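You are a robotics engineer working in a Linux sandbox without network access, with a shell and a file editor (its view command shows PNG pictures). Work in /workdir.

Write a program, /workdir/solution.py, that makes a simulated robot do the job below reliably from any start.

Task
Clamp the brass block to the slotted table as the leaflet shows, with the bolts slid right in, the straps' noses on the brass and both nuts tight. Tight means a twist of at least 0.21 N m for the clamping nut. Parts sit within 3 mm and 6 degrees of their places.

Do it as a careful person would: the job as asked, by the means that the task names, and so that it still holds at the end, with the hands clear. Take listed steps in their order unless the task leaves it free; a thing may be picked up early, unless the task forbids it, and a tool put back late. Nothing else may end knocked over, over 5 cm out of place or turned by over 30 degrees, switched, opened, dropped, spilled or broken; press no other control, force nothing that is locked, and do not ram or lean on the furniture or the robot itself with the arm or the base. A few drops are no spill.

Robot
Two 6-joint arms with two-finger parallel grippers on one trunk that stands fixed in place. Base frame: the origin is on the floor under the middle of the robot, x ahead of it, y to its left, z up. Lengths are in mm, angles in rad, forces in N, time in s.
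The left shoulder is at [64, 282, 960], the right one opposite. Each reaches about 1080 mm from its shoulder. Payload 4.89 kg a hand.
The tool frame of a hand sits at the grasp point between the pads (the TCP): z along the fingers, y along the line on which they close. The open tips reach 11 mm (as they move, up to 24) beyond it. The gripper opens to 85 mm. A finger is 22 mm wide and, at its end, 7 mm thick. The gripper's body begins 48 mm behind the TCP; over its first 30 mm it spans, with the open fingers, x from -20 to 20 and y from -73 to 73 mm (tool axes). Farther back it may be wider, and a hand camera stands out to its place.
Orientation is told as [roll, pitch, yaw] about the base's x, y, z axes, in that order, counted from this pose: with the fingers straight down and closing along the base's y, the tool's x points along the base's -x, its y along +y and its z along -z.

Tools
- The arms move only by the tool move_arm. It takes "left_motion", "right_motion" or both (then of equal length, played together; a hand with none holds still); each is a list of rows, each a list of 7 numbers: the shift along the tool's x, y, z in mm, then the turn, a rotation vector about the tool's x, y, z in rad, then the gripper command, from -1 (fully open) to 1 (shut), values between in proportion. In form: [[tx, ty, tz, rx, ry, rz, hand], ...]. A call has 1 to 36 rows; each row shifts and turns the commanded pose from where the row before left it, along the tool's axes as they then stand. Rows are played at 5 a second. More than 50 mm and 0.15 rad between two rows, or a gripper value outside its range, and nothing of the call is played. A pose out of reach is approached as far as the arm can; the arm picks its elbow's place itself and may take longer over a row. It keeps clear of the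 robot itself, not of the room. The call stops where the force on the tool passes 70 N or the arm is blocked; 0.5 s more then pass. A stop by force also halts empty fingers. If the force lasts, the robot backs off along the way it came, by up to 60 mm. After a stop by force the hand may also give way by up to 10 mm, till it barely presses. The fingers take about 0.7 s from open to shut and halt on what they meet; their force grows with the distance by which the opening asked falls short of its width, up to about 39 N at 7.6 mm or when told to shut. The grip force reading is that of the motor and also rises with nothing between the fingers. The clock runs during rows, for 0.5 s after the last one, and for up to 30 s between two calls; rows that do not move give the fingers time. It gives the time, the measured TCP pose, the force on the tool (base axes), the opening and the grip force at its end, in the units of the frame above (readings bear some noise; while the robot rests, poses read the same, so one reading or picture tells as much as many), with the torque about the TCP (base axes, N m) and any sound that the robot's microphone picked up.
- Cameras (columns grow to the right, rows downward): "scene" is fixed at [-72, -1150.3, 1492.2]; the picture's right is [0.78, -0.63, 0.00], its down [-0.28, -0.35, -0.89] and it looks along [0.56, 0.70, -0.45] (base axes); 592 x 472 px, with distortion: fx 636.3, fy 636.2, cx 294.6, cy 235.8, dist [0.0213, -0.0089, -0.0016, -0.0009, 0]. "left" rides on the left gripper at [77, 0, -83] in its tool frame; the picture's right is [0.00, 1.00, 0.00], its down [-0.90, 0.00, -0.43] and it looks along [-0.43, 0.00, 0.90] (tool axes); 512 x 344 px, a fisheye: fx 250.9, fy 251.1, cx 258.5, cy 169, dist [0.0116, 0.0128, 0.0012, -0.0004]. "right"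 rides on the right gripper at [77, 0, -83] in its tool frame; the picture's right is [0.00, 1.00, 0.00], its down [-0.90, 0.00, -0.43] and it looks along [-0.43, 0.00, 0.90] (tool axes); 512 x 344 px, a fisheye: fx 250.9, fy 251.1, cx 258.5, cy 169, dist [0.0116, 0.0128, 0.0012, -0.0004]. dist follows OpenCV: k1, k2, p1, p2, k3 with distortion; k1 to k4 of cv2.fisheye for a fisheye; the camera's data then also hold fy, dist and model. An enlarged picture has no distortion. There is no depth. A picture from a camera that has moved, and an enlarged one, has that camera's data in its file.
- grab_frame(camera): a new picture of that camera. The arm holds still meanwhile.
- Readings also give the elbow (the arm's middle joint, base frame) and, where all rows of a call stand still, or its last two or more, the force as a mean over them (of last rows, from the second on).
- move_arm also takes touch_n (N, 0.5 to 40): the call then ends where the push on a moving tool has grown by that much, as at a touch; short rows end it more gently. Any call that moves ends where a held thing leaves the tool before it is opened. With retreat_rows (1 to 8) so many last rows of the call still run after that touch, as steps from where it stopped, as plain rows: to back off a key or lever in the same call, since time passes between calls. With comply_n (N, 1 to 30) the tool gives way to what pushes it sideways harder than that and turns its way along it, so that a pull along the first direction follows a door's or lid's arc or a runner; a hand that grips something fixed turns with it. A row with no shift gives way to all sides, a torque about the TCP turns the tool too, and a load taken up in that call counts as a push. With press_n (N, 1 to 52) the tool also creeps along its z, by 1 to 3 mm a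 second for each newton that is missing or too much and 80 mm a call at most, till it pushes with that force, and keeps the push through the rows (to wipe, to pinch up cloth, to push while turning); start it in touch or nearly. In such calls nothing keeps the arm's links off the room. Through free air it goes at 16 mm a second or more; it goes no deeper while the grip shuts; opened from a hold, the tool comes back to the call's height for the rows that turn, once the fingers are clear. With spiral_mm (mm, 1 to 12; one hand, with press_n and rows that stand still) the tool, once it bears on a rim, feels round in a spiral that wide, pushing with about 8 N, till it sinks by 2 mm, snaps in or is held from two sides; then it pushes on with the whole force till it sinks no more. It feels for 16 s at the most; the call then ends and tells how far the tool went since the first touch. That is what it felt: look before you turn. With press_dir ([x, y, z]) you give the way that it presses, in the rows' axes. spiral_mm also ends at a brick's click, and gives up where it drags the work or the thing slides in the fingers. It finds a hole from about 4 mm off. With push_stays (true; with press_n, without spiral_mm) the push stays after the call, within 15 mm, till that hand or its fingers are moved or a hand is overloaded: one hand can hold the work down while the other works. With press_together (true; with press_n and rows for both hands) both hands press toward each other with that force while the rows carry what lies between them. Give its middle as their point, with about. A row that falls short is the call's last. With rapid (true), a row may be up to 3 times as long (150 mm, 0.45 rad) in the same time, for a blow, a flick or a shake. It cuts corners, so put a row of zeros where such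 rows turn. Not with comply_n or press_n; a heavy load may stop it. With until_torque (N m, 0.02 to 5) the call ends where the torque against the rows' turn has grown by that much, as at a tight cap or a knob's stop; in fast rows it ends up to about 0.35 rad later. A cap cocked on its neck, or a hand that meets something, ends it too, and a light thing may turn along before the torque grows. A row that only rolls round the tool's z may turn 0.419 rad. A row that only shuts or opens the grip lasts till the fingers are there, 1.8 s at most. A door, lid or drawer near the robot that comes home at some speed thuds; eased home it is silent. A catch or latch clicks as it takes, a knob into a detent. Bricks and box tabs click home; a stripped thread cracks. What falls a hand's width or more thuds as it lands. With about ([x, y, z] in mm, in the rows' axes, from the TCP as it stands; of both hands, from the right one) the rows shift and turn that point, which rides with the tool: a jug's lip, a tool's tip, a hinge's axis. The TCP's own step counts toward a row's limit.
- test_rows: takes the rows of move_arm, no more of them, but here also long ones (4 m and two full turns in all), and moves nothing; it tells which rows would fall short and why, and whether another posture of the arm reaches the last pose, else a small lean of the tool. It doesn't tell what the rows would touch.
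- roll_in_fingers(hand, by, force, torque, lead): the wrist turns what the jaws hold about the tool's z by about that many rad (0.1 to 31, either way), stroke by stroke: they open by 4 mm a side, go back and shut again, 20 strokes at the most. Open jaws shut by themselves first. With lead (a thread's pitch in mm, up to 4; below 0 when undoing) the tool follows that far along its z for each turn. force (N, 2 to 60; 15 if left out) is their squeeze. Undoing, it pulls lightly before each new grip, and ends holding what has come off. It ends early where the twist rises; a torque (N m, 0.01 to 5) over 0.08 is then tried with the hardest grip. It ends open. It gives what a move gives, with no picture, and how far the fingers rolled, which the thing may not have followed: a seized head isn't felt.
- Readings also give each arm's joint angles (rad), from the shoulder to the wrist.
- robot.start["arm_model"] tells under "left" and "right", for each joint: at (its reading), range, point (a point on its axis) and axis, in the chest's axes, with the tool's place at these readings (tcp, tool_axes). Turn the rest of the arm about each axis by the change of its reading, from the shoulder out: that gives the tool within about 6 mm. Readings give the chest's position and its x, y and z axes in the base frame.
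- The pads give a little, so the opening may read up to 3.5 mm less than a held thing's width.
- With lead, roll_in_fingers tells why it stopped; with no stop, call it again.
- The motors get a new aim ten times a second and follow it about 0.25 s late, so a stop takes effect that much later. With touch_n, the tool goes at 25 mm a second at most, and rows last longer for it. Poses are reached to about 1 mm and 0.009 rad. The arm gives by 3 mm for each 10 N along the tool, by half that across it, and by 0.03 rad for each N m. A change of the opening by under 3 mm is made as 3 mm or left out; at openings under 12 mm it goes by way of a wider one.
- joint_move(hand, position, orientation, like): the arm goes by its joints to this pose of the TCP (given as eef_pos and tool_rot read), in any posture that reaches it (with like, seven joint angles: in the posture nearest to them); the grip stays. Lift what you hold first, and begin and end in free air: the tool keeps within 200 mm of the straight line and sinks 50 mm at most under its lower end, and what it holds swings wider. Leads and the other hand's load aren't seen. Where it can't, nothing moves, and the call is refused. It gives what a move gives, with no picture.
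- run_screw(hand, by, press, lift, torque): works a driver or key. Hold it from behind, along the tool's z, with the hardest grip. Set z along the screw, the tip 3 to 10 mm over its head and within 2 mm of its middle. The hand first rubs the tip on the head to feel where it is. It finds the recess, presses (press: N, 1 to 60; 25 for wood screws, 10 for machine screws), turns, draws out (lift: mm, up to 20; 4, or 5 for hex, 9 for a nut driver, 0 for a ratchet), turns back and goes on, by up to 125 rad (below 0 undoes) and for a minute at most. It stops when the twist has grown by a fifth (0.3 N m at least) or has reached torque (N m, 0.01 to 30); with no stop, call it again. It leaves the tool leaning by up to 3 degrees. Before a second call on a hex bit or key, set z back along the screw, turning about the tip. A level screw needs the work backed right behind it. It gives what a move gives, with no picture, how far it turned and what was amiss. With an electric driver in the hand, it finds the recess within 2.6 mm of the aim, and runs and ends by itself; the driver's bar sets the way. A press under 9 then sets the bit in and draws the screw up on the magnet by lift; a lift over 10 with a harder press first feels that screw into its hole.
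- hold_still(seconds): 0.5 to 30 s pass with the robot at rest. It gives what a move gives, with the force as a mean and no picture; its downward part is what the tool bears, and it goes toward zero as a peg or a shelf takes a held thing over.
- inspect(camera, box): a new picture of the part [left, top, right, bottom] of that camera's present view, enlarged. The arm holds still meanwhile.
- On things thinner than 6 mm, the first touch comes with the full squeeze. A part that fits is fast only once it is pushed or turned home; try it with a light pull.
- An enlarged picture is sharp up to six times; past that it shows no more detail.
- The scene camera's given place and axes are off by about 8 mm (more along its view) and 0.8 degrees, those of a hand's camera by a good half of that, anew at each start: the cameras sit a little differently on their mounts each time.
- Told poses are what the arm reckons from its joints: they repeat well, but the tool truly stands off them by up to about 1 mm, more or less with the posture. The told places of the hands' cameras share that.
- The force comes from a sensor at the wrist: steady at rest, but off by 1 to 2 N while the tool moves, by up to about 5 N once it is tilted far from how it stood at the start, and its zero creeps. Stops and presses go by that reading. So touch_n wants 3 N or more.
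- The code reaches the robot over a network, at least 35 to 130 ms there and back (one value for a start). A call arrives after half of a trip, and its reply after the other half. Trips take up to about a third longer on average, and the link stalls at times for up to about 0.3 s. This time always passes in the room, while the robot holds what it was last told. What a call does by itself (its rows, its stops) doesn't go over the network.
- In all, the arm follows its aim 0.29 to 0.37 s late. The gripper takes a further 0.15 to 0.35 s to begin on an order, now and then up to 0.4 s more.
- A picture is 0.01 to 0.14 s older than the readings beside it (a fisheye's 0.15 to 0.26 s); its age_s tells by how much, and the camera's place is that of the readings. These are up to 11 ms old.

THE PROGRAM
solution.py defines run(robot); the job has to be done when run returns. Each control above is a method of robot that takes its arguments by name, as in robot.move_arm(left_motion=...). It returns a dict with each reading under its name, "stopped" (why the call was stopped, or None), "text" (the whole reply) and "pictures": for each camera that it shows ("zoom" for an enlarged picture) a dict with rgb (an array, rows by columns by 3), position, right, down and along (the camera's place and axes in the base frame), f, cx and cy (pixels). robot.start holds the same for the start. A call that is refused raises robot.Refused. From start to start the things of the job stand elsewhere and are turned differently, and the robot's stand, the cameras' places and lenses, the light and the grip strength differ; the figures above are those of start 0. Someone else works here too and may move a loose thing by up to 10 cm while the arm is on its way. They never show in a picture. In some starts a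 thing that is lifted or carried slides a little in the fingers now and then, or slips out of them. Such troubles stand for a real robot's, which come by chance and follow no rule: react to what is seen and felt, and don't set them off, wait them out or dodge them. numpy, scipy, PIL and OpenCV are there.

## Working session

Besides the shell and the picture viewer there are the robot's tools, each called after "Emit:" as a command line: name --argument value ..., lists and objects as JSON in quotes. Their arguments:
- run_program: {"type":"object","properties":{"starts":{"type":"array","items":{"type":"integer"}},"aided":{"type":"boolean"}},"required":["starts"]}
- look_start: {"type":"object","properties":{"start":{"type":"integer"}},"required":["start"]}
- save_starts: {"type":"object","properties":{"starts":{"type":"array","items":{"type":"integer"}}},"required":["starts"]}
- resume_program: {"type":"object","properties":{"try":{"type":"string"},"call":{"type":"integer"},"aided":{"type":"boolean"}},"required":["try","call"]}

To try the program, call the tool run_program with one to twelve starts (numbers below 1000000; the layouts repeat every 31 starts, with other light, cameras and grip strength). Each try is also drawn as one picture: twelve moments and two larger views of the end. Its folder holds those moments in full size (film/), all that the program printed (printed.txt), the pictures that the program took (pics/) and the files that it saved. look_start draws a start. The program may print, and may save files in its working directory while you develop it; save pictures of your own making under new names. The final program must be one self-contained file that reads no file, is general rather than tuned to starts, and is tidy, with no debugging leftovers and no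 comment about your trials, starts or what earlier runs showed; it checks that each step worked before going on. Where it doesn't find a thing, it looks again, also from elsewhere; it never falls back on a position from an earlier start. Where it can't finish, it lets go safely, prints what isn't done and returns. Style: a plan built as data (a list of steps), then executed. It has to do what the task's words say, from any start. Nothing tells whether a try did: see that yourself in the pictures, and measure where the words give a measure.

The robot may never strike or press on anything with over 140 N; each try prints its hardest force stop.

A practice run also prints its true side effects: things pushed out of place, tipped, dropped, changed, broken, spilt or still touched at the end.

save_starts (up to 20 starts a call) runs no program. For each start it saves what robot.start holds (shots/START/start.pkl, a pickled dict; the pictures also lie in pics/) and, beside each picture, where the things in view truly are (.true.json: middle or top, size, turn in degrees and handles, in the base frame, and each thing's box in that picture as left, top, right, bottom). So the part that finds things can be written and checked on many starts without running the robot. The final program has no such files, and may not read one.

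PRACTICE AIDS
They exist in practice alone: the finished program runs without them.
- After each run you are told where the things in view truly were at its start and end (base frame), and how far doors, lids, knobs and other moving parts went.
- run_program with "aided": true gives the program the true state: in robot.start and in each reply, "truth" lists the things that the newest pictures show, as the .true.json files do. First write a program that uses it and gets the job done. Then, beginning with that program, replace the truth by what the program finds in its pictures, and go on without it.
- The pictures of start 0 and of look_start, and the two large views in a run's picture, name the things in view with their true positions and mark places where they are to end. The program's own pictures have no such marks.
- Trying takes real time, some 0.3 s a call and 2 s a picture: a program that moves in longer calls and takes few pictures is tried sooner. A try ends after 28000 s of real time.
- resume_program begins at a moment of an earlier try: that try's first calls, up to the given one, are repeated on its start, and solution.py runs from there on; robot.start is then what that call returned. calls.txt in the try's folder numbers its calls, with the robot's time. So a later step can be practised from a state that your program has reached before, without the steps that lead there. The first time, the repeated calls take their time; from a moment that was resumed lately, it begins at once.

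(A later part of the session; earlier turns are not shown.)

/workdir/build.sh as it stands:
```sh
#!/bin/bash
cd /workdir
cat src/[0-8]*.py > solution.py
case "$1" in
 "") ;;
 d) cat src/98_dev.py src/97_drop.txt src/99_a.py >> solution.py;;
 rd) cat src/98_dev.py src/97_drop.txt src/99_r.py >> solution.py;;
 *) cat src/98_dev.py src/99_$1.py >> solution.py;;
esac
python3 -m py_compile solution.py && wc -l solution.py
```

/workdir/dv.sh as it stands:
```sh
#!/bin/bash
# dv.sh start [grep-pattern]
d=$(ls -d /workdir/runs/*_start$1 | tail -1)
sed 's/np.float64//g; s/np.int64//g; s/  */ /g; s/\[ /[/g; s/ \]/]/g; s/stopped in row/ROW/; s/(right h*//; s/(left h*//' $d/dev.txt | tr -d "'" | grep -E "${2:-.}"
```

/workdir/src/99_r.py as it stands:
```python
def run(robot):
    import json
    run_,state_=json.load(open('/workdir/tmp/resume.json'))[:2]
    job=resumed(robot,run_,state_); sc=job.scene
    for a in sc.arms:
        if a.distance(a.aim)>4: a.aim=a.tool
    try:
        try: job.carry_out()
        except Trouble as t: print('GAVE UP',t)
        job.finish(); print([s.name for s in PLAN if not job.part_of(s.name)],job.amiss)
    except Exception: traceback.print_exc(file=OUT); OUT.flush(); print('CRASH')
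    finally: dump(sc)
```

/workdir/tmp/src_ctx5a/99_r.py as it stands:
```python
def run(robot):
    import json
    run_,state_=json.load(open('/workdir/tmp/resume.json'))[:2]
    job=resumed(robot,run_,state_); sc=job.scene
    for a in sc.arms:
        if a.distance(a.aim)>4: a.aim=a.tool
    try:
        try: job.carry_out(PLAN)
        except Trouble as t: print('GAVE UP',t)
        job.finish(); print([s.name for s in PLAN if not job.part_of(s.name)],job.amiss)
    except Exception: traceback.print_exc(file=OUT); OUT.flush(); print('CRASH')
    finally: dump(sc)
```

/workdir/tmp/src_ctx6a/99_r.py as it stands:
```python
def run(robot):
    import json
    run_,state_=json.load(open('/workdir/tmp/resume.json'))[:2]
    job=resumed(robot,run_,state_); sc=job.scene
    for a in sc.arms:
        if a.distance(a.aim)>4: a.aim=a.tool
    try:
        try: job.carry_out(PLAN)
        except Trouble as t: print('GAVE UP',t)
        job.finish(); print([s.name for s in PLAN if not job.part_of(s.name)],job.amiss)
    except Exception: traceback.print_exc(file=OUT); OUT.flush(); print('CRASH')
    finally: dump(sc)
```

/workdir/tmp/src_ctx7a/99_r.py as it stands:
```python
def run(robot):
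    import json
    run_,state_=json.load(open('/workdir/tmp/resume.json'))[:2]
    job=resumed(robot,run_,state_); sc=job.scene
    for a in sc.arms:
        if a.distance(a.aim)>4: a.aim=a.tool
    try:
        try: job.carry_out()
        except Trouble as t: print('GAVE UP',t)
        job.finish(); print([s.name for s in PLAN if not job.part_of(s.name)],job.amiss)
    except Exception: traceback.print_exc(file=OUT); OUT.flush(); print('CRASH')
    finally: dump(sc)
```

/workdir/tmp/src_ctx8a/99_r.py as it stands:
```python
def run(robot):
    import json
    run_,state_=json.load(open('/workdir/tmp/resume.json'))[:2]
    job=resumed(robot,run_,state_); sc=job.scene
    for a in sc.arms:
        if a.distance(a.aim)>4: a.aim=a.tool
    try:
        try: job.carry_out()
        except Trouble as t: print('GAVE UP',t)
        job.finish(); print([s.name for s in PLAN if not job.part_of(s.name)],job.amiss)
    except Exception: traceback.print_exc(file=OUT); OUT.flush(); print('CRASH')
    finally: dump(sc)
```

Emit:
run_program --starts '[88,93,94,95,96,97,98,99,100,101,102,103]'

```text
start 88: the program ran to its end; ended at 1565 s after 842 calls; force stops 0; side effects: none; picture: runs/055_start88/film.png
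truly, at the start (base frame, mm): slotted table middle [749.0, -208.0, 797.0], turned -94.0 degrees; nest plate middle [806.0, 258.0, 796.0], turned 93.0 degrees; brass block middle [664.0, 295.0, 796.0], turned 140.0 degrees; slot bolt middle [742.0, 79.0, 818.0], turned -89.0 degrees; heel block middle [802.0, 80.0, 805.0], turned -89.0 degrees; strap clamp middle [705.0, 167.0, 794.0], turned 91.0 degrees; slot bolt middle [743.0, 13.0, 818.0], turned -89.0 degrees; heel block middle [862.0, 17.0, 790.0], turned -176.0 degrees; strap clamp middle [775.0, 159.0, 794.0], turned -89.0 degrees; clamping nut middle [661.0, 97.0, 795.0], turned 137.0 degrees; clamping nut middle [674.0, -21.0, 795.0], turned 9.0 degrees; digital scale tare button middle [909.0, -280.0, 799.0], slid to -0.0 (shut 0.0, open 2.0); clamp set board middle [741.0, 141.0, 787.0], turned -89.0 degrees; leaflet middle [750.0, -575.0, 913.0], turned -90.0 degrees; steel gear middle [930.0, -365.0, 789.0], turned -90.0 degrees; digital scale middle [995.0, -225.0, 789.0], turned -90.0 degrees
truly, at the end (base frame, mm): slotted table middle [749.0, -208.0, 797.0], turned -94.0 degrees; nest plate middle [749.0, -208.0, 813.0], turned 86.0 degrees; brass block middle [749.0, -207.0, 824.0], turned 86.0 degrees; slot bolt middle [753.0, -158.0, 824.0], turned -96.0 degrees; heel block middle [755.0, -126.0, 817.0], turned -94.0 degrees; strap clamp middle [753.0, -153.0, 836.0], turned 86.0 degrees; slot bolt middle [745.0, -258.0, 824.0], turned -96.0 degrees; heel block middle [743.0, -289.0, 817.0], turned -94.0 degrees; strap clamp middle [746.0, -263.0, 836.0], turned -94.0 degrees; clamping nut middle [753.0, -158.0, 847.0], turned -4.0 degrees; clamping nut middle [745.0, -258.0, 847.0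], turned -148.0 degrees; leaflet middle [750.0, -575.0, 913.0], turned -90.0 degrees; large screwdriver middle [744.0, 592.0, 792.0], turned -112.0 degrees; tailstock handwheel middle [726.0, 712.0, 883.0], turned to -0.0 degrees (shut 0.0, open 360.0); small screwdriver middle [739.0, 656.0, 786.0], turned -128.0 degrees; t-handle key middle [795.0, 534.0, 784.0], turned -35.0 degrees
truly, parts that move: digital scale tare button slides from 0 (shut) to 2 (open) mm: -0 at the start, -0 to -0 on the way, -0 at the end; tailstock handwheel turns from 0 (shut) to 360 (open) degrees: -0 at the start, -0 to -0 on the way, -0 at the end; drill lever turns from 0 (shut) to 72 (open) degrees: -0 at the start, -0 to -0 on the way, -0 at the end; drill switch turns from 0 (shut) to 24 (open) degrees: 0 at the start, 0 to 0 on the way, 0 at the end; table clamp screw turns from 0 (shut) to 360 (open) degrees: 0 at the start, 0 to 0 on the way, 0 at the end
Trying again to stand the first heel block at its marks: the heel block has slid too far in the fingers.
The clamping nut bears a twist of 0.26 N m.
The clamping nut bears a twist of 0.23 N m.
The brass block is clamped.

start 93: the program ran to its end; ended at 1512 s after 848 calls; force stops 0; side effects: none; picture: runs/055_start93/film.png
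truly, at the start (base frame, mm): slotted table middle [800.0, -187.0, 797.0], turned -87.0 degrees; nest plate middle [797.0, 267.0, 796.0], turned 127.0 degrees; brass block middle [704.0, 296.0, 794.0], turned 180.0 degrees; slot bolt middle [807.0, 81.0, 818.0], turned -90.0 degrees; heel block middle [884.0, 136.0, 803.0], turned 81.0 degrees; strap clamp middle [772.0, 170.0, 794.0], turned 90.0 degrees; slot bolt middle [811.0, -6.0, 818.0], turned -85.0 degrees; heel block middle [866.0, 15.0, 805.0], turned -90.0 degrees; strap clamp middle [842.0, 161.0, 794.0], turned -90.0 degrees; clamping nut middle [692.0, 110.0, 786.0], turned -43.0 degrees; clamping nut middle [691.0, -42.0, 786.0], turned -28.0 degrees; large screwdriver middle [794.0, 592.0, 792.0], turned -112.0 degrees; clamp set board middle [807.0, 143.0, 787.0], turned -90.0 degrees; t-handle key middle [845.0, 534.0, 784.0], turned -35.0 degrees; leaflet middle [798.0, -555.0, 913.0], turned -90.0 degrees; small screwdriver middle [789.0, 656.0, 786.0], turned -128.0 degrees
truly, at the end (base frame, mm): slotted table middle [800.0, -187.0, 797.0], turned -87.0 degrees; nest plate middle [800.0, -187.0, 813.0], turned 93.0 degrees; brass block middle [800.0, -188.0, 824.0], turned -86.0 degrees; slot bolt middle [797.0, -137.0, 824.0], turned -88.0 degrees; heel block middle [796.0, -105.0, 817.0], turned 93.0 degrees; strap clamp middle [797.0, -132.0, 836.0], turned 91.0 degrees; slot bolt middle [802.0, -237.0, 824.0], turned -89.0 degrees; heel block middle [804.0, -269.0, 817.0], turned 93.0 degrees; strap clamp middle [803.0, -242.0, 836.0], turned -86.0 degrees; clamping nut middle [797.0, -137.0, 847.0], turned -162.0 degrees; clamping nut middle [802.0, -237.0, 847.0], turned -177.0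 degrees; leaflet middle [798.0, -555.0, 913.0], turned -90.0 degrees; large screwdriver middle [794.0, 592.0, 792.0], turned -112.0 degrees
truly, parts that move: drill lever turns from 0 (shut) to 72 (open) degrees: -0 at the start, -0 to -0 on the way, -0 at the end; drill switch turns from 0 (shut) to 24 (open) degrees: 0 at the start, 0 to 0 on the way, 0 at the end; digital scale tare button slides from 0 (shut) to 2 (open) mm: -0 at the start, -0 to -0 on the way, -0 at the end; table clamp screw turns from 0 (shut) to 360 (open) degrees: 0 at the start, 0 to 0 on the way, 0 at the end
Trying again to set the nest plate on the pins: the left arm was stopped on its way (stopped in row 7 (left hand): the held thing left the tool; the commanded pose is now the measured one).
Trying again to set the nest plate on the pins: the nest plate is not where it was.
The clamping nut bears a twist of 0.33 N m.
The clamping nut bears a twist of 0.26 N m.
The brass block is clamped.

start 94: the program ran to its end; ended at 1635 s after 897 calls; force stops 0; side effects: none; picture: runs/055_start94/film.png
truly, at the start (base frame, mm): slotted table middle [830.0, -209.0, 797.0], turned 60.0 degrees; nest plate middle [917.0, 291.0, 796.0], turned 17.0 degrees; brass block middle [760.0, 257.0, 796.0], turned -61.0 degrees; slot bolt middle [836.0, 76.0, 818.0], turned -88.0 degrees; heel block middle [916.0, 122.0, 803.0], turned 118.0 degrees; strap clamp middle [798.0, 163.0, 794.0], turned 92.0 degrees; slot bolt middle [839.0, 10.0, 818.0], turned -88.0 degrees; heel block middle [877.0, -45.0, 796.0], turned 5.0 degrees; strap clamp middle [868.0, 156.0, 794.0], turned -88.0 degrees; clamping nut middle [739.0, 68.0, 792.0], turned 43.0 degrees; clamping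 nut middle [761.0, -33.0, 795.0], turned -21.0 degrees
truly, at the end (base frame, mm): slotted table middle [830.0, -209.0, 797.0], turned 60.0 degrees; nest plate middle [830.0, -209.0, 813.0], turned 59.0 degrees; brass block middle [830.0, -209.0, 824.0], turned 59.0 degrees; slot bolt middle [804.0, -252.0, 824.0], turned -122.0 degrees; heel block middle [788.0, -280.0, 817.0], turned -121.0 degrees; strap clamp middle [802.0, -256.0, 836.0], turned -120.0 degrees; slot bolt middle [855.0, -166.0, 824.0], turned -123.0 degrees; heel block middle [872.0, -139.0, 817.0], turned 59.0 degrees; strap clamp middle [857.0, -161.0, 836.0], turned 59.0 degrees; clamping nut middle [804.0, -252.0, 847.0], turned 66.0 degrees; clamping nut middle [855.0, -166.0, 847.0], turned -158.0 degrees; leaflet middle [850.0, -575.0, 913.0], turned -90.0 degrees
truly, parts that move: drill lever turns from 0 (shut) to 72 (open) degrees: -0 at the start, -0 to -0 on the way, -0 at the end; digital scale tare button slides from 0 (shut) to 2 (open) mm: -0 at the start, -0 to -0 on the way, -0 at the end; drill switch turns from 0 (shut) to 24 (open) degrees: 0 at the start, 0 to 0 on the way, 0 at the end; table clamp screw turns from 0 (shut) to 360 (open) degrees: 0 at the start, 0 to 0 on the way, 0 at the end
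The clamping nut bears a twist of 0.24 N m.
The clamping nut bears a twist of 0.25 N m.
The brass block is clamped.

start 95: the program ran to its end; ended at 1309 s after 733 calls; force stops 0; side effects: none; picture: runs/055_start95/film.png
truly, at the start (base frame, mm): slotted table middle [778.0, -314.0, 797.0], turned 93.0 degrees; nest plate middle [808.0, 129.0, 796.0], turned -95.0 degrees; brass block middle [735.0, 193.0, 795.0], turned 15.0 degrees; slot bolt middle [743.0, -45.0, 818.0], turned -95.0 degrees; heel block middle [838.0, 6.0, 803.0], turned -81.0 degrees; strap clamp middle [717.0, 46.0, 794.0], turned 85.0 degrees; slot bolt middle [737.0, -111.0, 818.0], turned -95.0 degrees; heel block middle [842.0, -131.0, 796.0], turned -44.0 degrees; strap clamp middle [785.0, 31.0, 794.0], turned -95.0 degrees; clamping nut middle [685.0, -25.0, 795.0], turned -144.0 degrees; clamping nut middle [674.0, -142.0, 795.0], turned -117.0 degrees; clamp set board middle [749.0, 16.0, 787.0], turned -95.0 degrees; digital scale tare button middle [909.0, -380.0, 799.0], slid to -0.0 (shut 0.0, open 2.0)
truly, at the end (base frame, mm): slotted table middle [778.0, -314.0, 797.0], turned 93.0 degrees; nest plate middle [778.0, -314.0, 813.0], turned 93.0 degrees; brass block middle [778.0, -315.0, 824.0], turned -87.0 degrees; slot bolt middle [780.0, -364.0, 824.0], turned 92.0 degrees; heel block middle [781.0, -396.0, 817.0], turned 92.0 degrees; strap clamp middle [781.0, -369.0, 836.0], turned -86.0 degrees; slot bolt middle [776.0, -264.0, 824.0], turned -87.0 degrees; heel block middle [775.0, -232.0, 817.0], turned -88.0 degrees; strap clamp middle [775.0, -260.0, 836.0], turned 93.0 degrees; clamping nut middle [780.0, -364.0,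 847.0], turned 41.0 degrees; clamping nut middle [776.0, -264.0, 847.0], turned -176.0 degrees; tailstock handwheel middle [726.0, 612.0, 883.0], turned to -0.0 degrees (shut 0.0, open 360.0); large screwdriver middle [744.0, 492.0, 792.0], turned -112.0 degrees; feed handwheel middle [662.0, 629.0, 815.0], turned to 0.0 degrees (shut 0.0, open 360.0); small screwdriver middle [739.0, 556.0, 786.0], turned -128.0 degrees; leaflet middle [750.0, -675.0, 913.0], turned -90.0 degrees
truly, parts that move: digital scale tare button slides from 0 (shut) to 2 (open) mm: -0 at the start, -0 to -0 on the way, -0 at the end; tailstock handwheel turns from 0 (shut) to 360 (open) degrees: -0 at the start, -0 to -0 on the way, -0 at the end; feed handwheel turns from 0 (shut) to 360 (open) degrees: 0 at the start, 0 to 0 on the way, 0 at the end; drill lever turns from 0 (shut) to 72 (open) degrees: -0 at the start, -0 to -0 on the way, -0 at the end; drill switch turns from 0 (shut) to 24 (open) degrees: 0 at the start, 0 to 0 on the way, 0 at the end; drill quill slides from 0 (shut) to 36 (open) mm: -0 at the start, -0 to -0 on the way, -0 at the end; table clamp screw turns from 0 (shut) to 360 (open) degrees: 0 at the start, 0 to 0 on the way, 0 at the end
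The clamping nut bears a twist of 0.30 N m.
The clamping nut bears a twist of 0.32 N m.
The brass block is clamped.

start 96: the program ran to its end; ended at 1665 s after 890 calls; force stops 0; side effects: none; picture: runs/055_start96/film.png
truly, at the start (base frame, mm): slotted table middle [916.0, -195.0, 797.0], turned -91.0 degrees; nest plate middle [966.0, 301.0, 796.0], turned -65.0 degrees; brass block middle [807.0, 318.0, 794.0], turned -96.0 degrees; slot bolt middle [883.0, 73.0, 818.0], turned -90.0 degrees; heel block middle [922.0, 93.0, 804.0], turned 77.0 degrees; strap clamp middle [848.0, 162.0, 794.0], turned 90.0 degrees; slot bolt middle [878.0, -26.0, 818.0], turned -10.0 degrees; heel block middle [975.0, -54.0, 790.0], turned -102.0 degrees; strap clamp middle [918.0, 153.0, 794.0], turned -90.0 degrees; clamping nut middle [837.0, 54.0, 795.0], turned 140.0 degrees; clamping nut middle [825.0, -20.0, 795.0], turned 170.0 degrees; clamp set board middle [883.0, 135.0, 787.0], turned -90.0 degrees
truly, at the end (base frame, mm): slotted table middle [916.0, -195.0, 797.0], turned -91.0 degrees; nest plate middle [916.0, -195.0, 813.0], turned 89.0 degrees; brass block middle [916.0, -195.0, 824.0], turned -91.0 degrees; slot bolt middle [914.0, -245.0, 824.0], turned 87.0 degrees; heel block middle [914.0, -277.0, 817.0], turned -92.0 degrees; strap clamp middle [915.0, -250.0, 836.0], turned -90.0 degrees; heel block middle [917.0, -113.0, 817.0], turned -91.0 degrees; strap clamp middle [917.0, -140.0, 836.0], turned 90.0 degrees; clamping nut middle [914.0, -245.0, 847.0], turned -11.0 degrees; clamping nut middle [917.0, -145.0, 847.0], turned 25.0 degrees
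truly, parts that move: digital scale tare button slides from 0 (shut) to 2 (open) mm: -0 at the start, -0 to -0 on the way, -0 at the end; drill lever turns from 0 (shut) to 72 (open) degrees: -0 at the start, -0 to -0 on the way, -0 at the end; drill switch turns from 0 (shut) to 24 (open) degrees: 0 at the start, 0 to 0 on the way, 0 at the end; table clamp screw turns from 0 (shut) to 360 (open) degrees: 0 at the start, 0 to 0 on the way, 0 at the end
The clamping nut bears a twist of 0.31 N m.
The clamping nut bears a twist of 0.30 N m.
The brass block is clamped.

start 97: the program ran to its end; ended at 2063 s after 1100 calls; force stops 0; side effects: none; picture: runs/055_start97/film.png
truly, at the start (base frame, mm): slotted table middle [855.0, -358.0, 797.0], turned -78.0 degrees; nest plate middle [844.0, 114.0, 796.0], turned -116.0 degrees; brass block middle [740.0, 74.0, 794.0], turned 81.0 degrees; slot bolt middle [826.0, -72.0, 818.0], turned 100.0 degrees; heel block middle [964.0, -55.0, 790.0], turned 4.0 degrees; strap clamp middle [807.0, 11.0, 794.0], turned 90.0 degrees; slot bolt middle [842.0, -143.0, 818.0], turned -90.0 degrees; heel block middle [929.0, -150.0, 804.0], turned 36.0 degrees; strap clamp middle [877.0, 2.0, 794.0], turned -90.0 degrees; clamping nut middle [737.0, -27.0, 788.0], turned -91.0 degrees; clamping nut middle [775.0, -178.0, 795.0], turned -175.0 degrees; clamp set board middle [842.0, -15.0, 787.0], turned -90.0 degrees
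truly, at the end (base frame, mm): slotted table middle [855.0, -358.0, 797.0], turned -78.0 degrees; nest plate middle [855.0, -358.0, 813.0], turned 102.0 degrees; brass block middle [855.0, -358.0, 824.0], turned -78.0 degrees; slot bolt middle [865.0, -407.0, 824.0], turned -80.0 degrees; heel block middle [871.0, -439.0, 817.0], turned 101.0 degrees; strap clamp middle [866.0, -412.0, 836.0], turned -78.0 degrees; slot bolt middle [844.0, -309.0, 824.0], turned -78.0 degrees; heel block middle [838.0, -278.0, 817.0], turned -79.0 degrees; strap clamp middle [843.0, -305.0, 836.0], turned 104.0 degrees; clamping nut middle [865.0, -407.0, 847.0], turned -167.0 degrees; clamping nut middle [844.0, -309.0, 847.0], turned 116.0 degrees; feed handwheel middle [762.0, 579.0, 815.0], turned to 0.0 degrees (shut 0.0, open 360.0); tailstock handwheel middle [826.0, 562.0, 883.0], turned to -0.0 degrees (shut 0.0, open 360.0); cross slide handwheel middle [684.0, 703.0, 827.0], turned to -0.0 degrees (shut 0.0, open 360.0); large screwdriver middle [844.0, 442.0, 792.0], turned -112.0 degrees; swarf tangle middle [780.0, 648.0, 829.0], turned -90.0 degrees
truly, parts that move: feed handwheel turns from 0 (shut) to 360 (open) degrees: 0 at the start, 0 to 0 on the way, 0 at the end; tailstock handwheel turns from 0 (shut) to 360 (open) degrees: -0 at the start, -0 to -0 on the way, -0 at the end; cross slide handwheel turns from 0 (shut) to 360 (open) degrees: -0 at the start, -0 to -0 on the way, -0 at the end; digital scale tare button slides from 0 (shut) to 2 (open) mm: -0 at the start, -0 to -0 on the way, -0 at the end; drill lever turns from 0 (shut) to 72 (open) degrees: -0 at the start, -0 to -0 on the way, -0 at the end; table clamp screw turns from 0 (shut) to 360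 (open) degrees: 0 at the start, 0 to 0 on the way, 0 at the end
Trying again to stand the second heel block at its marks: the heel block is no longer where it was.
Trying again to stand the second heel block at its marks: the heel block is not where it was.
Trying again to lay the second strap on: the right arm was stopped on its way (stopped in row 17 (right hand): the held thing left the tool; the commanded pose is now the measured one).
The clamping nut bears a twist of 0.30 N m.
The clamping nut bears a twist of 0.28 N m.
The brass block is clamped.

start 98: the program ran to its end; ended at 1411 s after 789 calls; force stops 0; side effects: none; picture: runs/055_start98/film.png
truly, at the start (base frame, mm): slotted table middle [775.0, -332.0, 797.0], turned -91.0 degrees; nest plate middle [871.0, 128.0, 796.0], turned -127.0 degrees; brass block middle [693.0, 93.0, 795.0], turned -175.0 degrees; slot bolt middle [787.0, -66.0, 818.0], turned -146.0 degrees; heel block middle [910.0, -8.0, 795.0], turned 110.0 degrees; strap clamp middle [757.0, 12.0, 794.0], turned 90.0 degrees; slot bolt middle [770.0, -174.0, 818.0], turned 89.0 degrees; heel block middle [899.0, -171.0, 796.0], turned 132.0 degrees; strap clamp middle [827.0, 2.0, 794.0], turned -90.0 degrees; clamping nut middle [711.0, -66.0, 795.0], turned 15.0 degrees; clamping nut middle [707.0, -164.0, 795.0], turned -80.0 degrees; leaflet middle [798.0, -720.0, 913.0], turned -89.0 degrees; digital scale tare button middle [959.0, -430.0, 799.0], slid to -0.0 (shut 0.0, open 2.0)
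truly, at the end (base frame, mm): slotted table middle [775.0, -332.0, 797.0], turned -91.0 degrees; nest plate middle [775.0, -332.0, 813.0], turned 89.0 degrees; brass block middle [774.0, -332.0, 824.0], turned 89.0 degrees; slot bolt middle [773.0, -382.0, 824.0], turned 88.0 degrees; heel block middle [773.0, -414.0, 817.0], turned -92.0 degrees; strap clamp middle [774.0, -386.0, 836.0], turned -91.0 degrees; slot bolt middle [775.0, -282.0, 824.0], turned 89.0 degrees; heel block middle [776.0, -250.0, 817.0], turned -91.0 degrees; strap clamp middle [775.0, -277.0, 836.0], turned 91.0 degrees; clamping nut middle [773.0, -382.0, 847.0], turned -143.0 degrees; clamping nut middle [775.0, -282.0, 847.0], turned -142.0 degrees; tailstock handwheel middle [776.0, 562.0, 883.0], turned to -0.0 degrees (shut 0.0, open 360.0); feed handwheel middle [712.0, 580.0, 815.0], turned to 0.0 degrees (shut 0.0, open 360.0); large screwdriver middle [794.0, 443.0, 792.0], turned -112.0 degrees; small screwdriver middle [789.0, 506.0, 786.0], turned -128.0 degrees; cross slide handwheel middle [634.0, 703.0, 827.0], turned to -0.0 degrees (shut 0.0, open 360.0)
truly, parts that move: digital scale tare button slides from 0 (shut) to 2 (open) mm: -0 at the start, -0 to -0 on the way, -0 at the end; tailstock handwheel turns from 0 (shut) to 360 (open) degrees: -0 at the start, -0 to -0 on the way, -0 at the end; feed handwheel turns from 0 (shut) to 360 (open) degrees: 0 at the start, 0 to 0 on the way, 0 at the end; cross slide handwheel turns from 0 (shut) to 360 (open) degrees: -0 at the start, -0 to -0 on the way, -0 at the end; drill lever turns from 0 (shut) to 72 (open) degrees: -0 at the start, -0 to -0 on the way, -0 at the end; drill switch turns from 0 (shut) to 24 (open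) degrees: 0 at the start, 0 to 0 on the way, 0 at the end; table clamp screw turns from 0 (shut) to 360 (open) degrees: 0 at the start, 0 to 0 on the way, 0 at the end
The clamping nut bears a twist of 0.33 N m.
The clamping nut bears a twist of 0.32 N m.
The brass block is clamped.

start 99: the program ran to its end; ended at 1580 s after 861 calls; force stops 0; side effects: none; picture: runs/055_start99/film.png
truly, at the start (base frame, mm): slotted table middle [791.0, -161.0, 797.0], turned -130.0 degrees; nest plate middle [879.0, 342.0, 796.0], turned -62.0 degrees; brass block middle [711.0, 368.0, 795.0], turned 160.0 degrees; slot bolt middle [789.0, 128.0, 818.0], turned -90.0 degrees; heel block middle [905.0, 145.0, 795.0], turned -90.0 degrees; strap clamp middle [754.0, 217.0, 794.0], turned 90.0 degrees; slot bolt middle [788.0, 62.0, 818.0], turned -90.0 degrees; heel block middle [875.0, 21.0, 803.0], turned 50.0 degrees; strap clamp middle [824.0, 208.0, 794.0], turned -90.0 degrees; clamping nut middle [737.0, 113.0, 795.0], turned -137.0 degrees; clamping nut middle [721.0, 52.0, 795.0], turned 99.0 degrees; clamp set board middle [789.0, 190.0, 787.0], turned -90.0 degrees
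truly, at the end (base frame, mm): slotted table middle [791.0, -161.0, 797.0], turned -130.0 degrees; nest plate middle [791.0, -161.0, 813.0], turned 50.0 degrees; brass block middle [790.0, -161.0, 824.0], turned -130.0 degrees; slot bolt middle [759.0, -200.0, 824.0], turned -130.0 degrees; heel block middle [738.0, -225.0, 817.0], turned -130.0 degrees; strap clamp middle [756.0, -204.0, 836.0], turned -129.0 degrees; slot bolt middle [823.0, -122.0, 824.0], turned -131.0 degrees; heel block middle [843.0, -98.0, 817.0], turned 50.0 degrees; strap clamp middle [825.0, -119.0, 836.0], turned 50.0 degrees; clamping nut middle [759.0, -200.0, 847.0], turned 49.0 degrees; clamping nut middle [823.0, -122.0, 847.0], turned -34.0 degrees; leaflet middle [800.0, -525.0, 913.0], turned -90.0 degrees
truly, parts that move: drill lever turns from 0 (shut) to 72 (open) degrees: -0 at the start, -0 to -0 on the way, -0 at the end; drill switch turns from 0 (shut) to 24 (open) degrees: 0 at the start, 0 to 0 on the way, 0 at the end; digital scale tare button slides from 0 (shut) to 2 (open) mm: -0 at the start, -0 to -0 on the way, -0 at the end; table clamp screw turns from 0 (shut) to 360 (open) degrees: 0 at the start, 0 to 0 on the way, 0 at the end
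The clamping nut bears a twist of 0.35 N m.
The clamping nut bears a twist of 0.38 N m.
The brass block is clamped.

start 100: the program ran to its end; ended at 1518 s after 839 calls; force stops 0; side effects: none; picture: runs/055_start100/film.png
truly, at the start (base frame, mm): slotted table middle [805.0, -358.0, 797.0], turned -86.0 degrees; nest plate middle [924.0, 146.0, 796.0], turned 89.0 degrees; brass block middle [745.0, 146.0, 795.0], turned 70.0 degrees; slot bolt middle [845.0, -36.0, 818.0], turned -90.0 degrees; heel block middle [905.0, -35.0, 805.0], turned -90.0 degrees; strap clamp middle [810.0, 53.0, 794.0], turned 90.0 degrees; slot bolt middle [845.0, -102.0, 818.0], turned -90.0 degrees; heel block middle [872.0, -169.0, 795.0], turned 12.0 degrees; strap clamp middle [880.0, 44.0, 794.0], turned -90.0 degrees; clamping nut middle [785.0, -36.0, 795.0], turned -90.0 degrees; clamping nut middle [785.0, -102.0, 795.0], turned -90.0 degrees; clamp set board middle [845.0, 26.0, 787.0], turned -90.0 degrees; large screwdriver middle [844.0, 442.0, 792.0], turned -112.0 degrees; t-handle key middle [895.0, 384.0, 784.0], turned -35.0 degrees; small screwdriver middle [839.0, 506.0, 786.0], turned -128.0 degrees; tailstock handwheel middle [826.0, 562.0, 883.0], turned to -0.0 degrees (shut 0.0, open 360.0)
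truly, at the end (base frame, mm): slotted table middle [805.0, -358.0, 797.0], turned -86.0 degrees; nest plate middle [805.0, -357.0, 813.0], turned 94.0 degrees; brass block middle [805.0, -358.0, 824.0], turned -86.0 degrees; slot bolt middle [808.0, -408.0, 824.0], turned 99.0 degrees; heel block middle [811.0, -439.0, 817.0], turned 94.0 degrees; strap clamp middle [809.0, -413.0, 836.0], turned -86.0 degrees; slot bolt middle [801.0, -308.0, 824.0], turned -86.0 degrees; heel block middle [800.0, -276.0, 817.0], turned 94.0 degrees; strap clamp middle [801.0, -303.0, 836.0], turned 95.0 degrees; clamping nut middle [808.0, -408.0, 847.0], turned -165.0 degrees; clamping nut middle [801.0, -308.0, 847.0], turned -145.0 degrees; feed handwheel middle [762.0, 579.0, 815.0], turned to 0.0 degrees (shut 0.0, open 360.0); tailstock handwheel middle [826.0, 562.0, 883.0], turned to -0.0 degrees (shut 0.0, open 360.0); cross slide handwheel middle [684.0, 703.0, 827.0], turned to -0.0 degrees (shut 0.0, open 360.0); large screwdriver middle [844.0, 442.0, 792.0], turned -112.0 degrees; swarf tangle middle [780.0, 648.0, 829.0], turned -90.0 degrees
truly, parts that move: tailstock handwheel turns from 0 (shut) to 360 (open) degrees: -0 at the start, -0 to -0 on the way, -0 at the end; feed handwheel turns from 0 (shut) to 360 (open) degrees: 0 at the start, 0 to 0 on the way, 0 at the end; cross slide handwheel turns from 0 (shut) to 360 (open) degrees: -0 at the start, -0 to -0 on the way, -0 at the end; digital scale tare button slides from 0 (shut) to 2 (open) mm: -0 at the start, -0 to -0 on the way, -0 at the end; table clamp screw turns from 0 (shut) to 360 (open) degrees: 0 at the start, 0 to 0 on the way, 0 at the end
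The clamping nut bears a twist of 0.29 N m.
The clamping nut bears a twist of 0.33 N m.
The brass block is clamped.

start 101: the program ran to its end; ended at 1295 s after 732 calls; force stops 0; side effects: none; picture: runs/055_start101/film.png
truly, at the start (base frame, mm): slotted table middle [772.0, -202.0, 797.0], turned -99.0 degrees; nest plate middle [859.0, 318.0, 794.0], turned -73.0 degrees; brass block middle [731.0, 298.0, 796.0], turned -104.0 degrees; slot bolt middle [792.0, 73.0, 818.0], turned -90.0 degrees; heel block middle [852.0, 73.0, 805.0], turned -90.0 degrees; strap clamp middle [757.0, 161.0, 794.0], turned 90.0 degrees; slot bolt middle [790.0, -31.0, 818.0], turned -152.0 degrees; heel block middle [852.0, 7.0, 805.0], turned -90.0 degrees; strap clamp middle [827.0, 152.0, 794.0], turned -90.0 degrees; clamping nut middle [691.0, 119.0, 789.0], turned -94.0 degrees; clamping nut middle [732.0, 7.0, 795.0], turned -90.0 degrees; leaflet middle [779.0, -567.0, 913.0], turned -90.0 degrees; digital scale tare button middle [959.0, -280.0, 799.0], slid to -0.0 (shut 0.0, open 2.0); clamp set board middle [792.0, 135.0, 787.0], turned -90.0 degrees
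truly, at the end (base frame, mm): slotted table middle [772.0, -202.0, 797.0], turned -99.0 degrees; nest plate middle [772.0, -202.0, 813.0], turned 81.0 degrees; brass block middle [772.0, -203.0, 824.0], turned 81.0 degrees; slot bolt middle [763.0, -251.0, 824.0], turned -100.0 degrees; heel block middle [759.0, -282.0, 817.0], turned 80.0 degrees; strap clamp middle [763.0, -256.0, 836.0], turned -100.0 degrees; slot bolt middle [780.0, -153.0, 824.0], turned -100.0 degrees; heel block middle [786.0, -121.0, 817.0], turned -99.0 degrees; strap clamp middle [780.0, -148.0, 836.0], turned 82.0 degrees; clamping nut middle [763.0, -251.0, 847.0], turned 109.0 degrees; clamping nut middle [780.0, -153.0, 847.0], turned 113.0 degrees; leaflet middle [779.0, -567.0, 913.0], turned -90.0 degrees; large screwdriver middle [794.0, 592.0, 792.0], turned -112.0 degrees
truly, parts that move: digital scale tare button slides from 0 (shut) to 2 (open) mm: -0 at the start, -0 to -0 on the way, -0 at the end; drill lever turns from 0 (shut) to 72 (open) degrees: -0 at the start, -0 to -0 on the way, -0 at the end; drill switch turns from 0 (shut) to 24 (open) degrees: 0 at the start, 0 to 0 on the way, 0 at the end; table clamp screw turns from 0 (shut) to 360 (open) degrees: 0 at the start, 0 to 0 on the way, 0 at the end
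The clamping nut bears a twist of 0.32 N m.
The clamping nut bears a twist of 0.31 N m.
The brass block is clamped.

start 102: the program ran to its end; ended at 1633 s after 878 calls; force stops 0; side effects: none; picture: runs/055_start102/film.png
truly, at the start (base frame, mm): slotted table middle [855.0, -317.0, 797.0], turned -84.0 degrees; nest plate middle [858.0, 138.0, 796.0], turned 85.0 degrees; brass block middle [771.0, 196.0, 795.0], turned -66.0 degrees; slot bolt middle [834.0, -40.0, 818.0], turned -88.0 degrees; heel block middle [894.0, -38.0, 805.0], turned -88.0 degrees; strap clamp middle [796.0, 48.0, 794.0], turned 92.0 degrees; slot bolt middle [837.0, -106.0, 818.0], turned -88.0 degrees; heel block middle [902.0, -136.0, 803.0], turned 17.0 degrees; strap clamp middle [867.0, 41.0, 794.0], turned -88.0 degrees; clamping nut middle [791.0, -15.0, 795.0], turned 2.0 degrees; clamping nut middle [791.0, -146.0, 795.0], turned -57.0 degrees
truly, at the end (base frame, mm): slotted table middle [855.0, -317.0, 797.0], turned -84.0 degrees; nest plate middle [855.0, -317.0, 813.0], turned -84.0 degrees; brass block middle [855.0, -317.0, 824.0], turned -84.0 degrees; slot bolt middle [860.0, -366.0, 824.0], turned -85.0 degrees; heel block middle [864.0, -398.0, 817.0], turned 96.0 degrees; strap clamp middle [861.0, -371.0, 836.0], turned -83.0 degrees; slot bolt middle [850.0, -267.0, 824.0], turned -85.0 degrees; heel block middle [847.0, -234.0, 817.0], turned -85.0 degrees; strap clamp middle [849.0, -262.0, 836.0], turned 95.0 degrees; clamping nut middle [860.0, -366.0, 847.0], turned -166.0 degrees; clamping nut middle [850.0, -267.0, 847.0], turned 133.0 degrees; feed handwheel middle [762.0, 630.0, 815.0], turned to 0.0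 degrees (shut 0.0, open 360.0); tailstock handwheel middle [826.0, 612.0, 883.0], turned to -0.0 degrees (shut 0.0, open 360.0); large screwdriver middle [844.0, 493.0, 792.0], turned -112.0 degrees
truly, parts that move: tailstock handwheel turns from 0 (shut) to 360 (open) degrees: -0 at the start, -0 to -0 on the way, -0 at the end; feed handwheel turns from 0 (shut) to 360 (open) degrees: 0 at the start, 0 to 0 on the way, 0 at the end; digital scale tare button slides from 0 (shut) to 2 (open) mm: -0 at the start, -0 to -0 on the way, -0 at the end; drill switch turns from 0 (shut) to 24 (open) degrees: 0 at the start, 0 to 0 on the way, 0 at the end; drill lever turns from 0 (shut) to 72 (open) degrees: -0 at the start, -0 to -0 on the way, -0 at the end; table clamp screw turns from 0 (shut) to 360 (open) degrees: 0 at the start, 0 to 0 on the way, 0 at the end
Trying again to set the nest plate on the pins: something is in the way of setting the nest plate down.
Trying again to lay the second strap on: the right arm was stopped on its way (stopped in row 13 (right hand): the held thing left the tool; the commanded pose is now the measured one).
The clamping nut bears a twist of 0.35 N m.
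The clamping nut bears a twist of 0.27 N m.
The brass block is clamped.

start 103: the program ran to its end; ended at 1652 s after 878 calls; force stops 0; side effects: none; picture: runs/055_start103/film.png
truly, at the start (base frame, mm): slotted table middle [734.0, -267.0, 797.0], turned -91.0 degrees; nest plate middle [800.0, 260.0, 796.0], turned 5.0 degrees; brass block middle [684.0, 228.0, 796.0], turned -86.0 degrees; slot bolt middle [745.0, 52.0, 818.0], turned -86.0 degrees; heel block middle [864.0, 95.0, 790.0], turned -7.0 degrees; strap clamp middle [703.0, 138.0, 794.0], turned 94.0 degrees; slot bolt middle [744.0, -26.0, 818.0], turned 103.0 degrees; heel block middle [789.0, -24.0, 804.0], turned -53.0 degrees; strap clamp middle [774.0, 134.0, 794.0], turned -86.0 degrees; clamping nut middle [648.0, 21.0, 792.0], turned -38.0 degrees; clamping nut middle [708.0, -91.0, 786.0], turned -61.0 degrees; clamp set board middle [740.0, 114.0, 787.0], turned -86.0 degrees; large screwdriver middle [744.0, 542.0, 792.0], turned -112.0 degrees; t-handle key middle [795.0, 484.0, 784.0], turned -35.0 degrees; sheet offcut middle [896.0, 405.0, 781.0], turned -90.0 degrees
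truly, at the end (base frame, mm): slotted table middle [734.0, -267.0, 797.0], turned -91.0 degrees; nest plate middle [734.0, -267.0, 813.0], turned -91.0 degrees; brass block middle [735.0, -267.0, 824.0], turned -90.0 degrees; slot bolt middle [735.0, -217.0, 824.0], turned -90.0 degrees; heel block middle [736.0, -184.0, 817.0], turned -91.0 degrees; strap clamp middle [735.0, -212.0, 836.0], turned 90.0 degrees; slot bolt middle [733.0, -317.0, 824.0], turned 88.0 degrees; heel block middle [733.0, -349.0, 817.0], turned -91.0 degrees; strap clamp middle [733.0, -322.0, 836.0], turned -91.0 degrees; clamping nut middle [735.0, -217.0, 847.0], turned -72.0 degrees; clamping nut middle [733.0, -317.0, 847.0], turned 113.0 degrees; large screwdriver middle [744.0, 542.0, 792.0], turned -112.0 degrees; leaflet middle [750.0, -625.0, 913.0], turned -90.0 degrees; tailstock handwheel middle [726.0, 662.0, 883.0], turned to -0.0 degrees (shut 0.0, open 360.0); feed handwheel middle [662.0, 679.0, 815.0], turned to 0.0 degrees (shut 0.0, open 360.0); small screwdriver middle [739.0, 606.0, 786.0], turned -128.0 degrees
truly, parts that move: tailstock handwheel turns from 0 (shut) to 360 (open) degrees: -0 at the start, -0 to -0 on the way, -0 at the end; feed handwheel turns from 0 (shut) to 360 (open) degrees: 0 at the start, 0 to 0 on the way, 0 at the end; drill lever turns from 0 (shut) to 72 (open) degrees: -0 at the start, -0 to -0 on the way, -0 at the end; drill switch turns from 0 (shut) to 24 (open) degrees: 0 at the start, 0 to 0 on the way, 0 at the end; digital scale tare button slides from 0 (shut) to 2 (open) mm: -0 at the start, -0 to -0 on the way, -0 at the end; table clamp screw turns from 0 (shut) to 360 (open) degrees: 0 at the start, 0 to 0 on the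 way, 0 at the end
Trying again to lay the first strap on: the right arm was stopped on its way (stopped in row 4 (right hand): the held thing left the tool; the commanded pose is now the measured one).
The clamping nut bears a twist of 0.25 N m.
The clamping nut bears a twist of 0.29 N m.
The brass block is clamped.
```

```bash
cd /workdir; ./build.sh w
```

```text
2288 solution.py
```

Emit:
run_program --starts '[100]' --aided true

```text
start 100: the program ran to its end; ended at 1517 s after 842 calls; force stops 0; side effects: none; picture: runs/056_start100/film.png
truly, at the start (base frame, mm): slotted table middle [805.0, -358.0, 797.0], turned -86.0 degrees; nest plate middle [924.0, 146.0, 796.0], turned 89.0 degrees; brass block middle [745.0, 146.0, 795.0], turned 70.0 degrees; slot bolt middle [845.0, -36.0, 818.0], turned -90.0 degrees; heel block middle [905.0, -35.0, 805.0], turned -90.0 degrees; strap clamp middle [810.0, 53.0, 794.0], turned 90.0 degrees; slot bolt middle [845.0, -102.0, 818.0], turned -90.0 degrees; heel block middle [872.0, -169.0, 795.0], turned 12.0 degrees; strap clamp middle [880.0, 44.0, 794.0], turned -90.0 degrees; clamping nut middle [785.0, -36.0, 795.0], turned -90.0 degrees; clamping nut middle [785.0, -102.0, 795.0], turned -90.0 degrees; clamp set board middle [845.0, 26.0, 787.0], turned -90.0 degrees; large screwdriver middle [844.0, 442.0, 792.0], turned -112.0 degrees; t-handle key middle [895.0, 384.0, 784.0], turned -35.0 degrees; small screwdriver middle [839.0, 506.0, 786.0], turned -128.0 degrees; tailstock handwheel middle [826.0, 562.0, 883.0], turned to -0.0 degrees (shut 0.0, open 360.0)
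truly, at the end (base frame, mm): slotted table middle [805.0, -358.0, 797.0], turned -86.0 degrees; nest plate middle [805.0, -358.0, 813.0], turned 94.0 degrees; brass block middle [805.0, -358.0, 824.0], turned -86.0 degrees; slot bolt middle [808.0, -408.0, 824.0], turned -87.0 degrees; heel block middle [810.0, -439.0, 817.0], turned 93.0 degrees; strap clamp middle [809.0, -412.0, 836.0], turned -85.0 degrees; slot bolt middle [801.0, -308.0, 824.0], turned -86.0 degrees; heel block middle [799.0, -276.0, 817.0], turned 94.0 degrees; strap clamp middle [801.0, -303.0, 836.0], turned 94.0 degrees; clamping nut middle [808.0, -408.0, 847.0], turned 118.0 degrees; clamping nut middle [801.0, -308.0, 847.0], turned -141.0 degrees; feed handwheel middle [762.0, 579.0, 815.0], turned to 0.0 degrees (shut 0.0, open 360.0); tailstock handwheel middle [826.0, 562.0, 883.0], turned to -0.0 degrees (shut 0.0, open 360.0); cross slide handwheel middle [684.0, 703.0, 827.0], turned to -0.0 degrees (shut 0.0, open 360.0); large screwdriver middle [844.0, 442.0, 792.0], turned -112.0 degrees; swarf tangle middle [780.0, 648.0, 829.0], turned -90.0 degrees
truly, parts that move: tailstock handwheel turns from 0 (shut) to 360 (open) degrees: -0 at the start, -0 to -0 on the way, -0 at the end; feed handwheel turns from 0 (shut) to 360 (open) degrees: 0 at the start, 0 to 0 on the way, 0 at the end; cross slide handwheel turns from 0 (shut) to 360 (open) degrees: -0 at the start, -0 to -0 on the way, -0 at the end; digital scale tare button slides from 0 (shut) to 2 (open) mm: -0 at the start, -0 to -0 on the way, -0 at the end; table clamp screw turns from 0 (shut) to 360 (open) degrees: 0 at the start, 0 to 0 on the way, 0 at the end
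The clamping nut bears a twist of 0.26 N m.
The clamping nut bears a twist of 0.26 N m.
The brass block is clamped.
```

```bash
cd /workdir; ./dv.sh 100 | awk '/turn >>.*True/{if(!g){f=1}} /snug_up >>/{print; f=0; g=1} /borne >>/{print; g=0} /== screw/{print} f' | cut -c1-150
```

```text
== screw the first nut tight call 430 t 880.5
 turn >> [clam -161.0, slot -5.9, stra -0.9] True t 1109
 #570 r 1 miss [0. 0. 0.] [0 0 6] z 867.7 F [0.1 0.1 0.3] gap 37.1
 #572 r 1 miss [0. 0. 0.] [0 0 7] z 867.7 F [-0.1 -0.2 0.4] gap 37.1
 #573 r 4 miss [0.42 -0.08 0.01] [-1 -4 7] z 867.5 F [-0.1 -0.1 0.5] gap 37.1
 #574 r 3 miss [0.95 -0.06 0.22] [-5 2 4] z 867.7 F [0.2 0. 0.2] gap 37.1
 #575 r 3 miss [0.47 -0.74 0.13] [-1 3 3] z 867.4 F [0. 0.2 0.3] gap 37.1
 #576 r 1 miss [-0.68 0.32 0.11] [7 2 7] z 867.6 F [-1. 2.9 1.1] gap 28.7
 swing {still: 2} 1.20 0.0 [0.1 -0.3 0.2] grip 27.5 28.7
 turn >> [clam -58.0, slot 1.1, stra 0.1] False t 1121
 #579 r 1 miss [-0.48 -0.08 -0.15] [10 -2 2] z 867.7 F [-0.1 0. 0.5] gap 37.1
 #581 r 2 miss [-0.38 0.02 -0.05] [8 -4 4] z 867.8 F [0. 0.2 0.6] gap 37.1
 #582 r 4 miss [-0.48 0.02 -0.15] [7 -3 0] z 867.7 F [-0.1 0.2 0.5] gap 37.1
 #583 r 3 miss [-0.85 0.14 -0.4] [9 0 -1] z 867.6 F [0.2 0.2 0.2] gap 37.1
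 #584 r 3 miss [-0.53 -0.34 -0.45] [10 2 -1] z 867.8 F [0.2 0.1 0.4] gap 37.1
 #585 r 1 miss [0.42 -0.48 0.05] [-6 -5 0] z 867.9 F [0.8 0. 0.6] gap 29.7
 #587 r 4 miss [0.22 -0.42 0.02] [-6 -5 0] z 867.9 F [0.9 -0.1 0.7] gap 29.7
 #588 r 4 miss [0.11 -0.39 -0.07] [-4 -6 0] z 867.9 F [0.8 -0.1 0.6] gap 29.7
 swing {still: 2} 0.00 -0.04 [2.1 1.7 0.6] grip 27.6 29.0
 #590 r 4 miss [0.11 0.11 -0.27] [-4 0 5] z 867.8 F [0.3 0.2 0.5] gap 29.0
 swing {still: 2} 0.08 0.0 [0.3 0.2 0.5] grip 27.8 29.0
 #591 r 3 miss [0. 0. 0.] [0 0 0] z 868.0 F [1.8 5.2 -9.] gap 29.0
 #592 r 10 {until_torque: 0.15} ROW 7 miss [0. 0. 0.] [0 0 0] z 868.1 F [-0.3 -0.1 0.4] gap 28.7
 swing {until_torque: 0.15} STOP 1.60 -0.13 [-0.3 -0.1 0.4] grip 28.0 28.7
 snug_up >> [clam -111.0, slot 0.1, stra 0.1] None t 1141
 borne >> [clam -141.0, slot 0.1, stra 0.1] 0.26 t 1166
== screw the second nut tight call 616 t 1171.4
 turn >> [clam -125.0, slot -5.9, stra 2.1] True t 1397
 #756 r 1 miss [0. 0. 0.] [0 0 6] z 867.4 F [0.1 0.2 0.3] gap 36.8
 #758 r 3 miss [0. 0. 0.] [2 4 2] z 867.4 F [0.2 0. 0.6] gap 37.1
 #759 r 4 miss [0.08 -0.62 0.29] [-1 5 6] z 867.4 F [0.2 0.3 0.7] gap 36.8
 #760 r 3 miss [-0.15 0.26 -0.21] [-1 -4 12] z 866.6 F [0.2 -0.1 0.8] gap 36.8
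 #761 r 3 miss [0.33 0.64 0.38] [-2 1 9] z 867.7 F [0.2 -0.2 0.5] gap 36.8
 #762 r 1 miss [0.58 -0.52 0.59] [-3 2 -3] z 867.7 F [0.5 -2.5 0.6] gap 30.1
 swing {still: 2} 1.20 -0.02 [-0.2 -0.2 0.5] grip 28.3 30.1
 turn >> [clam -22.0, slot 6.1, stra 2.1] False t 1410
 #765 r 1 miss [-0.42 0.18 0.34] [-1 3 -3] z 867.8 F [0.2 -0.1 0.3] gap 37.1
 #767 r 2 miss [-0.32 0.08 0.34] [1 8 -3] z 867.8 F [0.4 0.2 0.4] gap 37.1
 #768 r 4 miss [-0.42 0.08 0.34] [2 8 -7] z 867.8 F [0.3 0. 0.5] gap 37.1
 #769 r 3 miss [-0.05 -0.64 0.77] [5 4 -5] z 867.9 F [0.2 -0.2 0.2] gap 37.1
 #770 r 3 miss [0.33 0.24 1.21] [2 6 -3] z 867.9 F [0.1 0. 0.2] gap 37.1
 #771 r 1 miss [0.18 0.58 0.54] [-4 3 2] z 868.0 F [-1.1 -1.4 0.6] gap 29.7
 #773 r 4 miss [0.37 0.83 0.42] [-4 3 2] z 868.0 F [-1.2 -1.5 0.8] gap 29.7
 #774 r 4 miss [0.57 0.96 0.24] [-3 2 2] z 868.0 F [-0.4 -0.4 0.1] gap 29.7
 swing {still: 2} 0.00 -0.02 [0.1 -0.2 0.3] grip 29.0 29.7
 #776 r 4 miss [-0.03 0.56 -0.07] [-3 2 2] z 867.8 F [0.1 0.6 0.4] gap 29.7
 swing {still: 2} 0.08 0.01 [0.1 0.6 0.4] grip 28.1 29.7
 #777 r 3 miss [0. 0. 0.] [0 0 0] z 868.1 F [0. -4.2 -7.6] gap 29.7
 #778 r 10 {until_torque: 0.15} miss [0.6 -0.59 0.36] [6 0 4] z 868.0 F [2. -7.7 -5.9] gap 29.7
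 swing {until_torque: 0.15} 3.00 0.1 [2. -7.7 -5.9] grip 27.6 29.7
 #779 r 1 miss [0.6 -0.79 0.36] [10 1 4] z 868.0 F [0.1 0.1 0.5] gap 36.8
 #782 r 4 miss [-0.52 -0.12 0.19] [-2 -2 3] z 867.3 F [0.5 0.5 0.4] gap 36.8
 #783 r 3 miss [-1.05 -0.24 0.39] [-4 -4 -3] z 867.3 F [0.3 0.4 0.6] gap 36.8
 #784 r 3 miss [-0.27 -0.16 -0.22] [-1 1 0] z 866.5 F [-0.1 -0.1 0.3] gap 36.8
 #785 r 1 miss [0.78 0.18 -0.51] [5 5 3] z 866.6 F [0.3 0.3 0.6] gap 30.1
 #787 r 3 miss [0. 0. 0.] [0 0 0] z 866.6 F [2.8 -6.4 -7.5] gap 30.1
 #788 r 11 {until_torque: 0.15} ROW 3 miss [0. 0. 0.] [0 0 0] z 867.1 F [-0.9 0.7 0.3] gap 29.7
 swing {until_torque: 0.15} STOP 0.52 -0.12 [-0.9 0.7 0.3] grip 27.9 29.7
 snug_up >> [clam 173.0, slot 0.1, stra 2.1] None t 1446
 borne >> [clam 118.0, slot -0.9, stra 1.1] 0.26 t 1470
```

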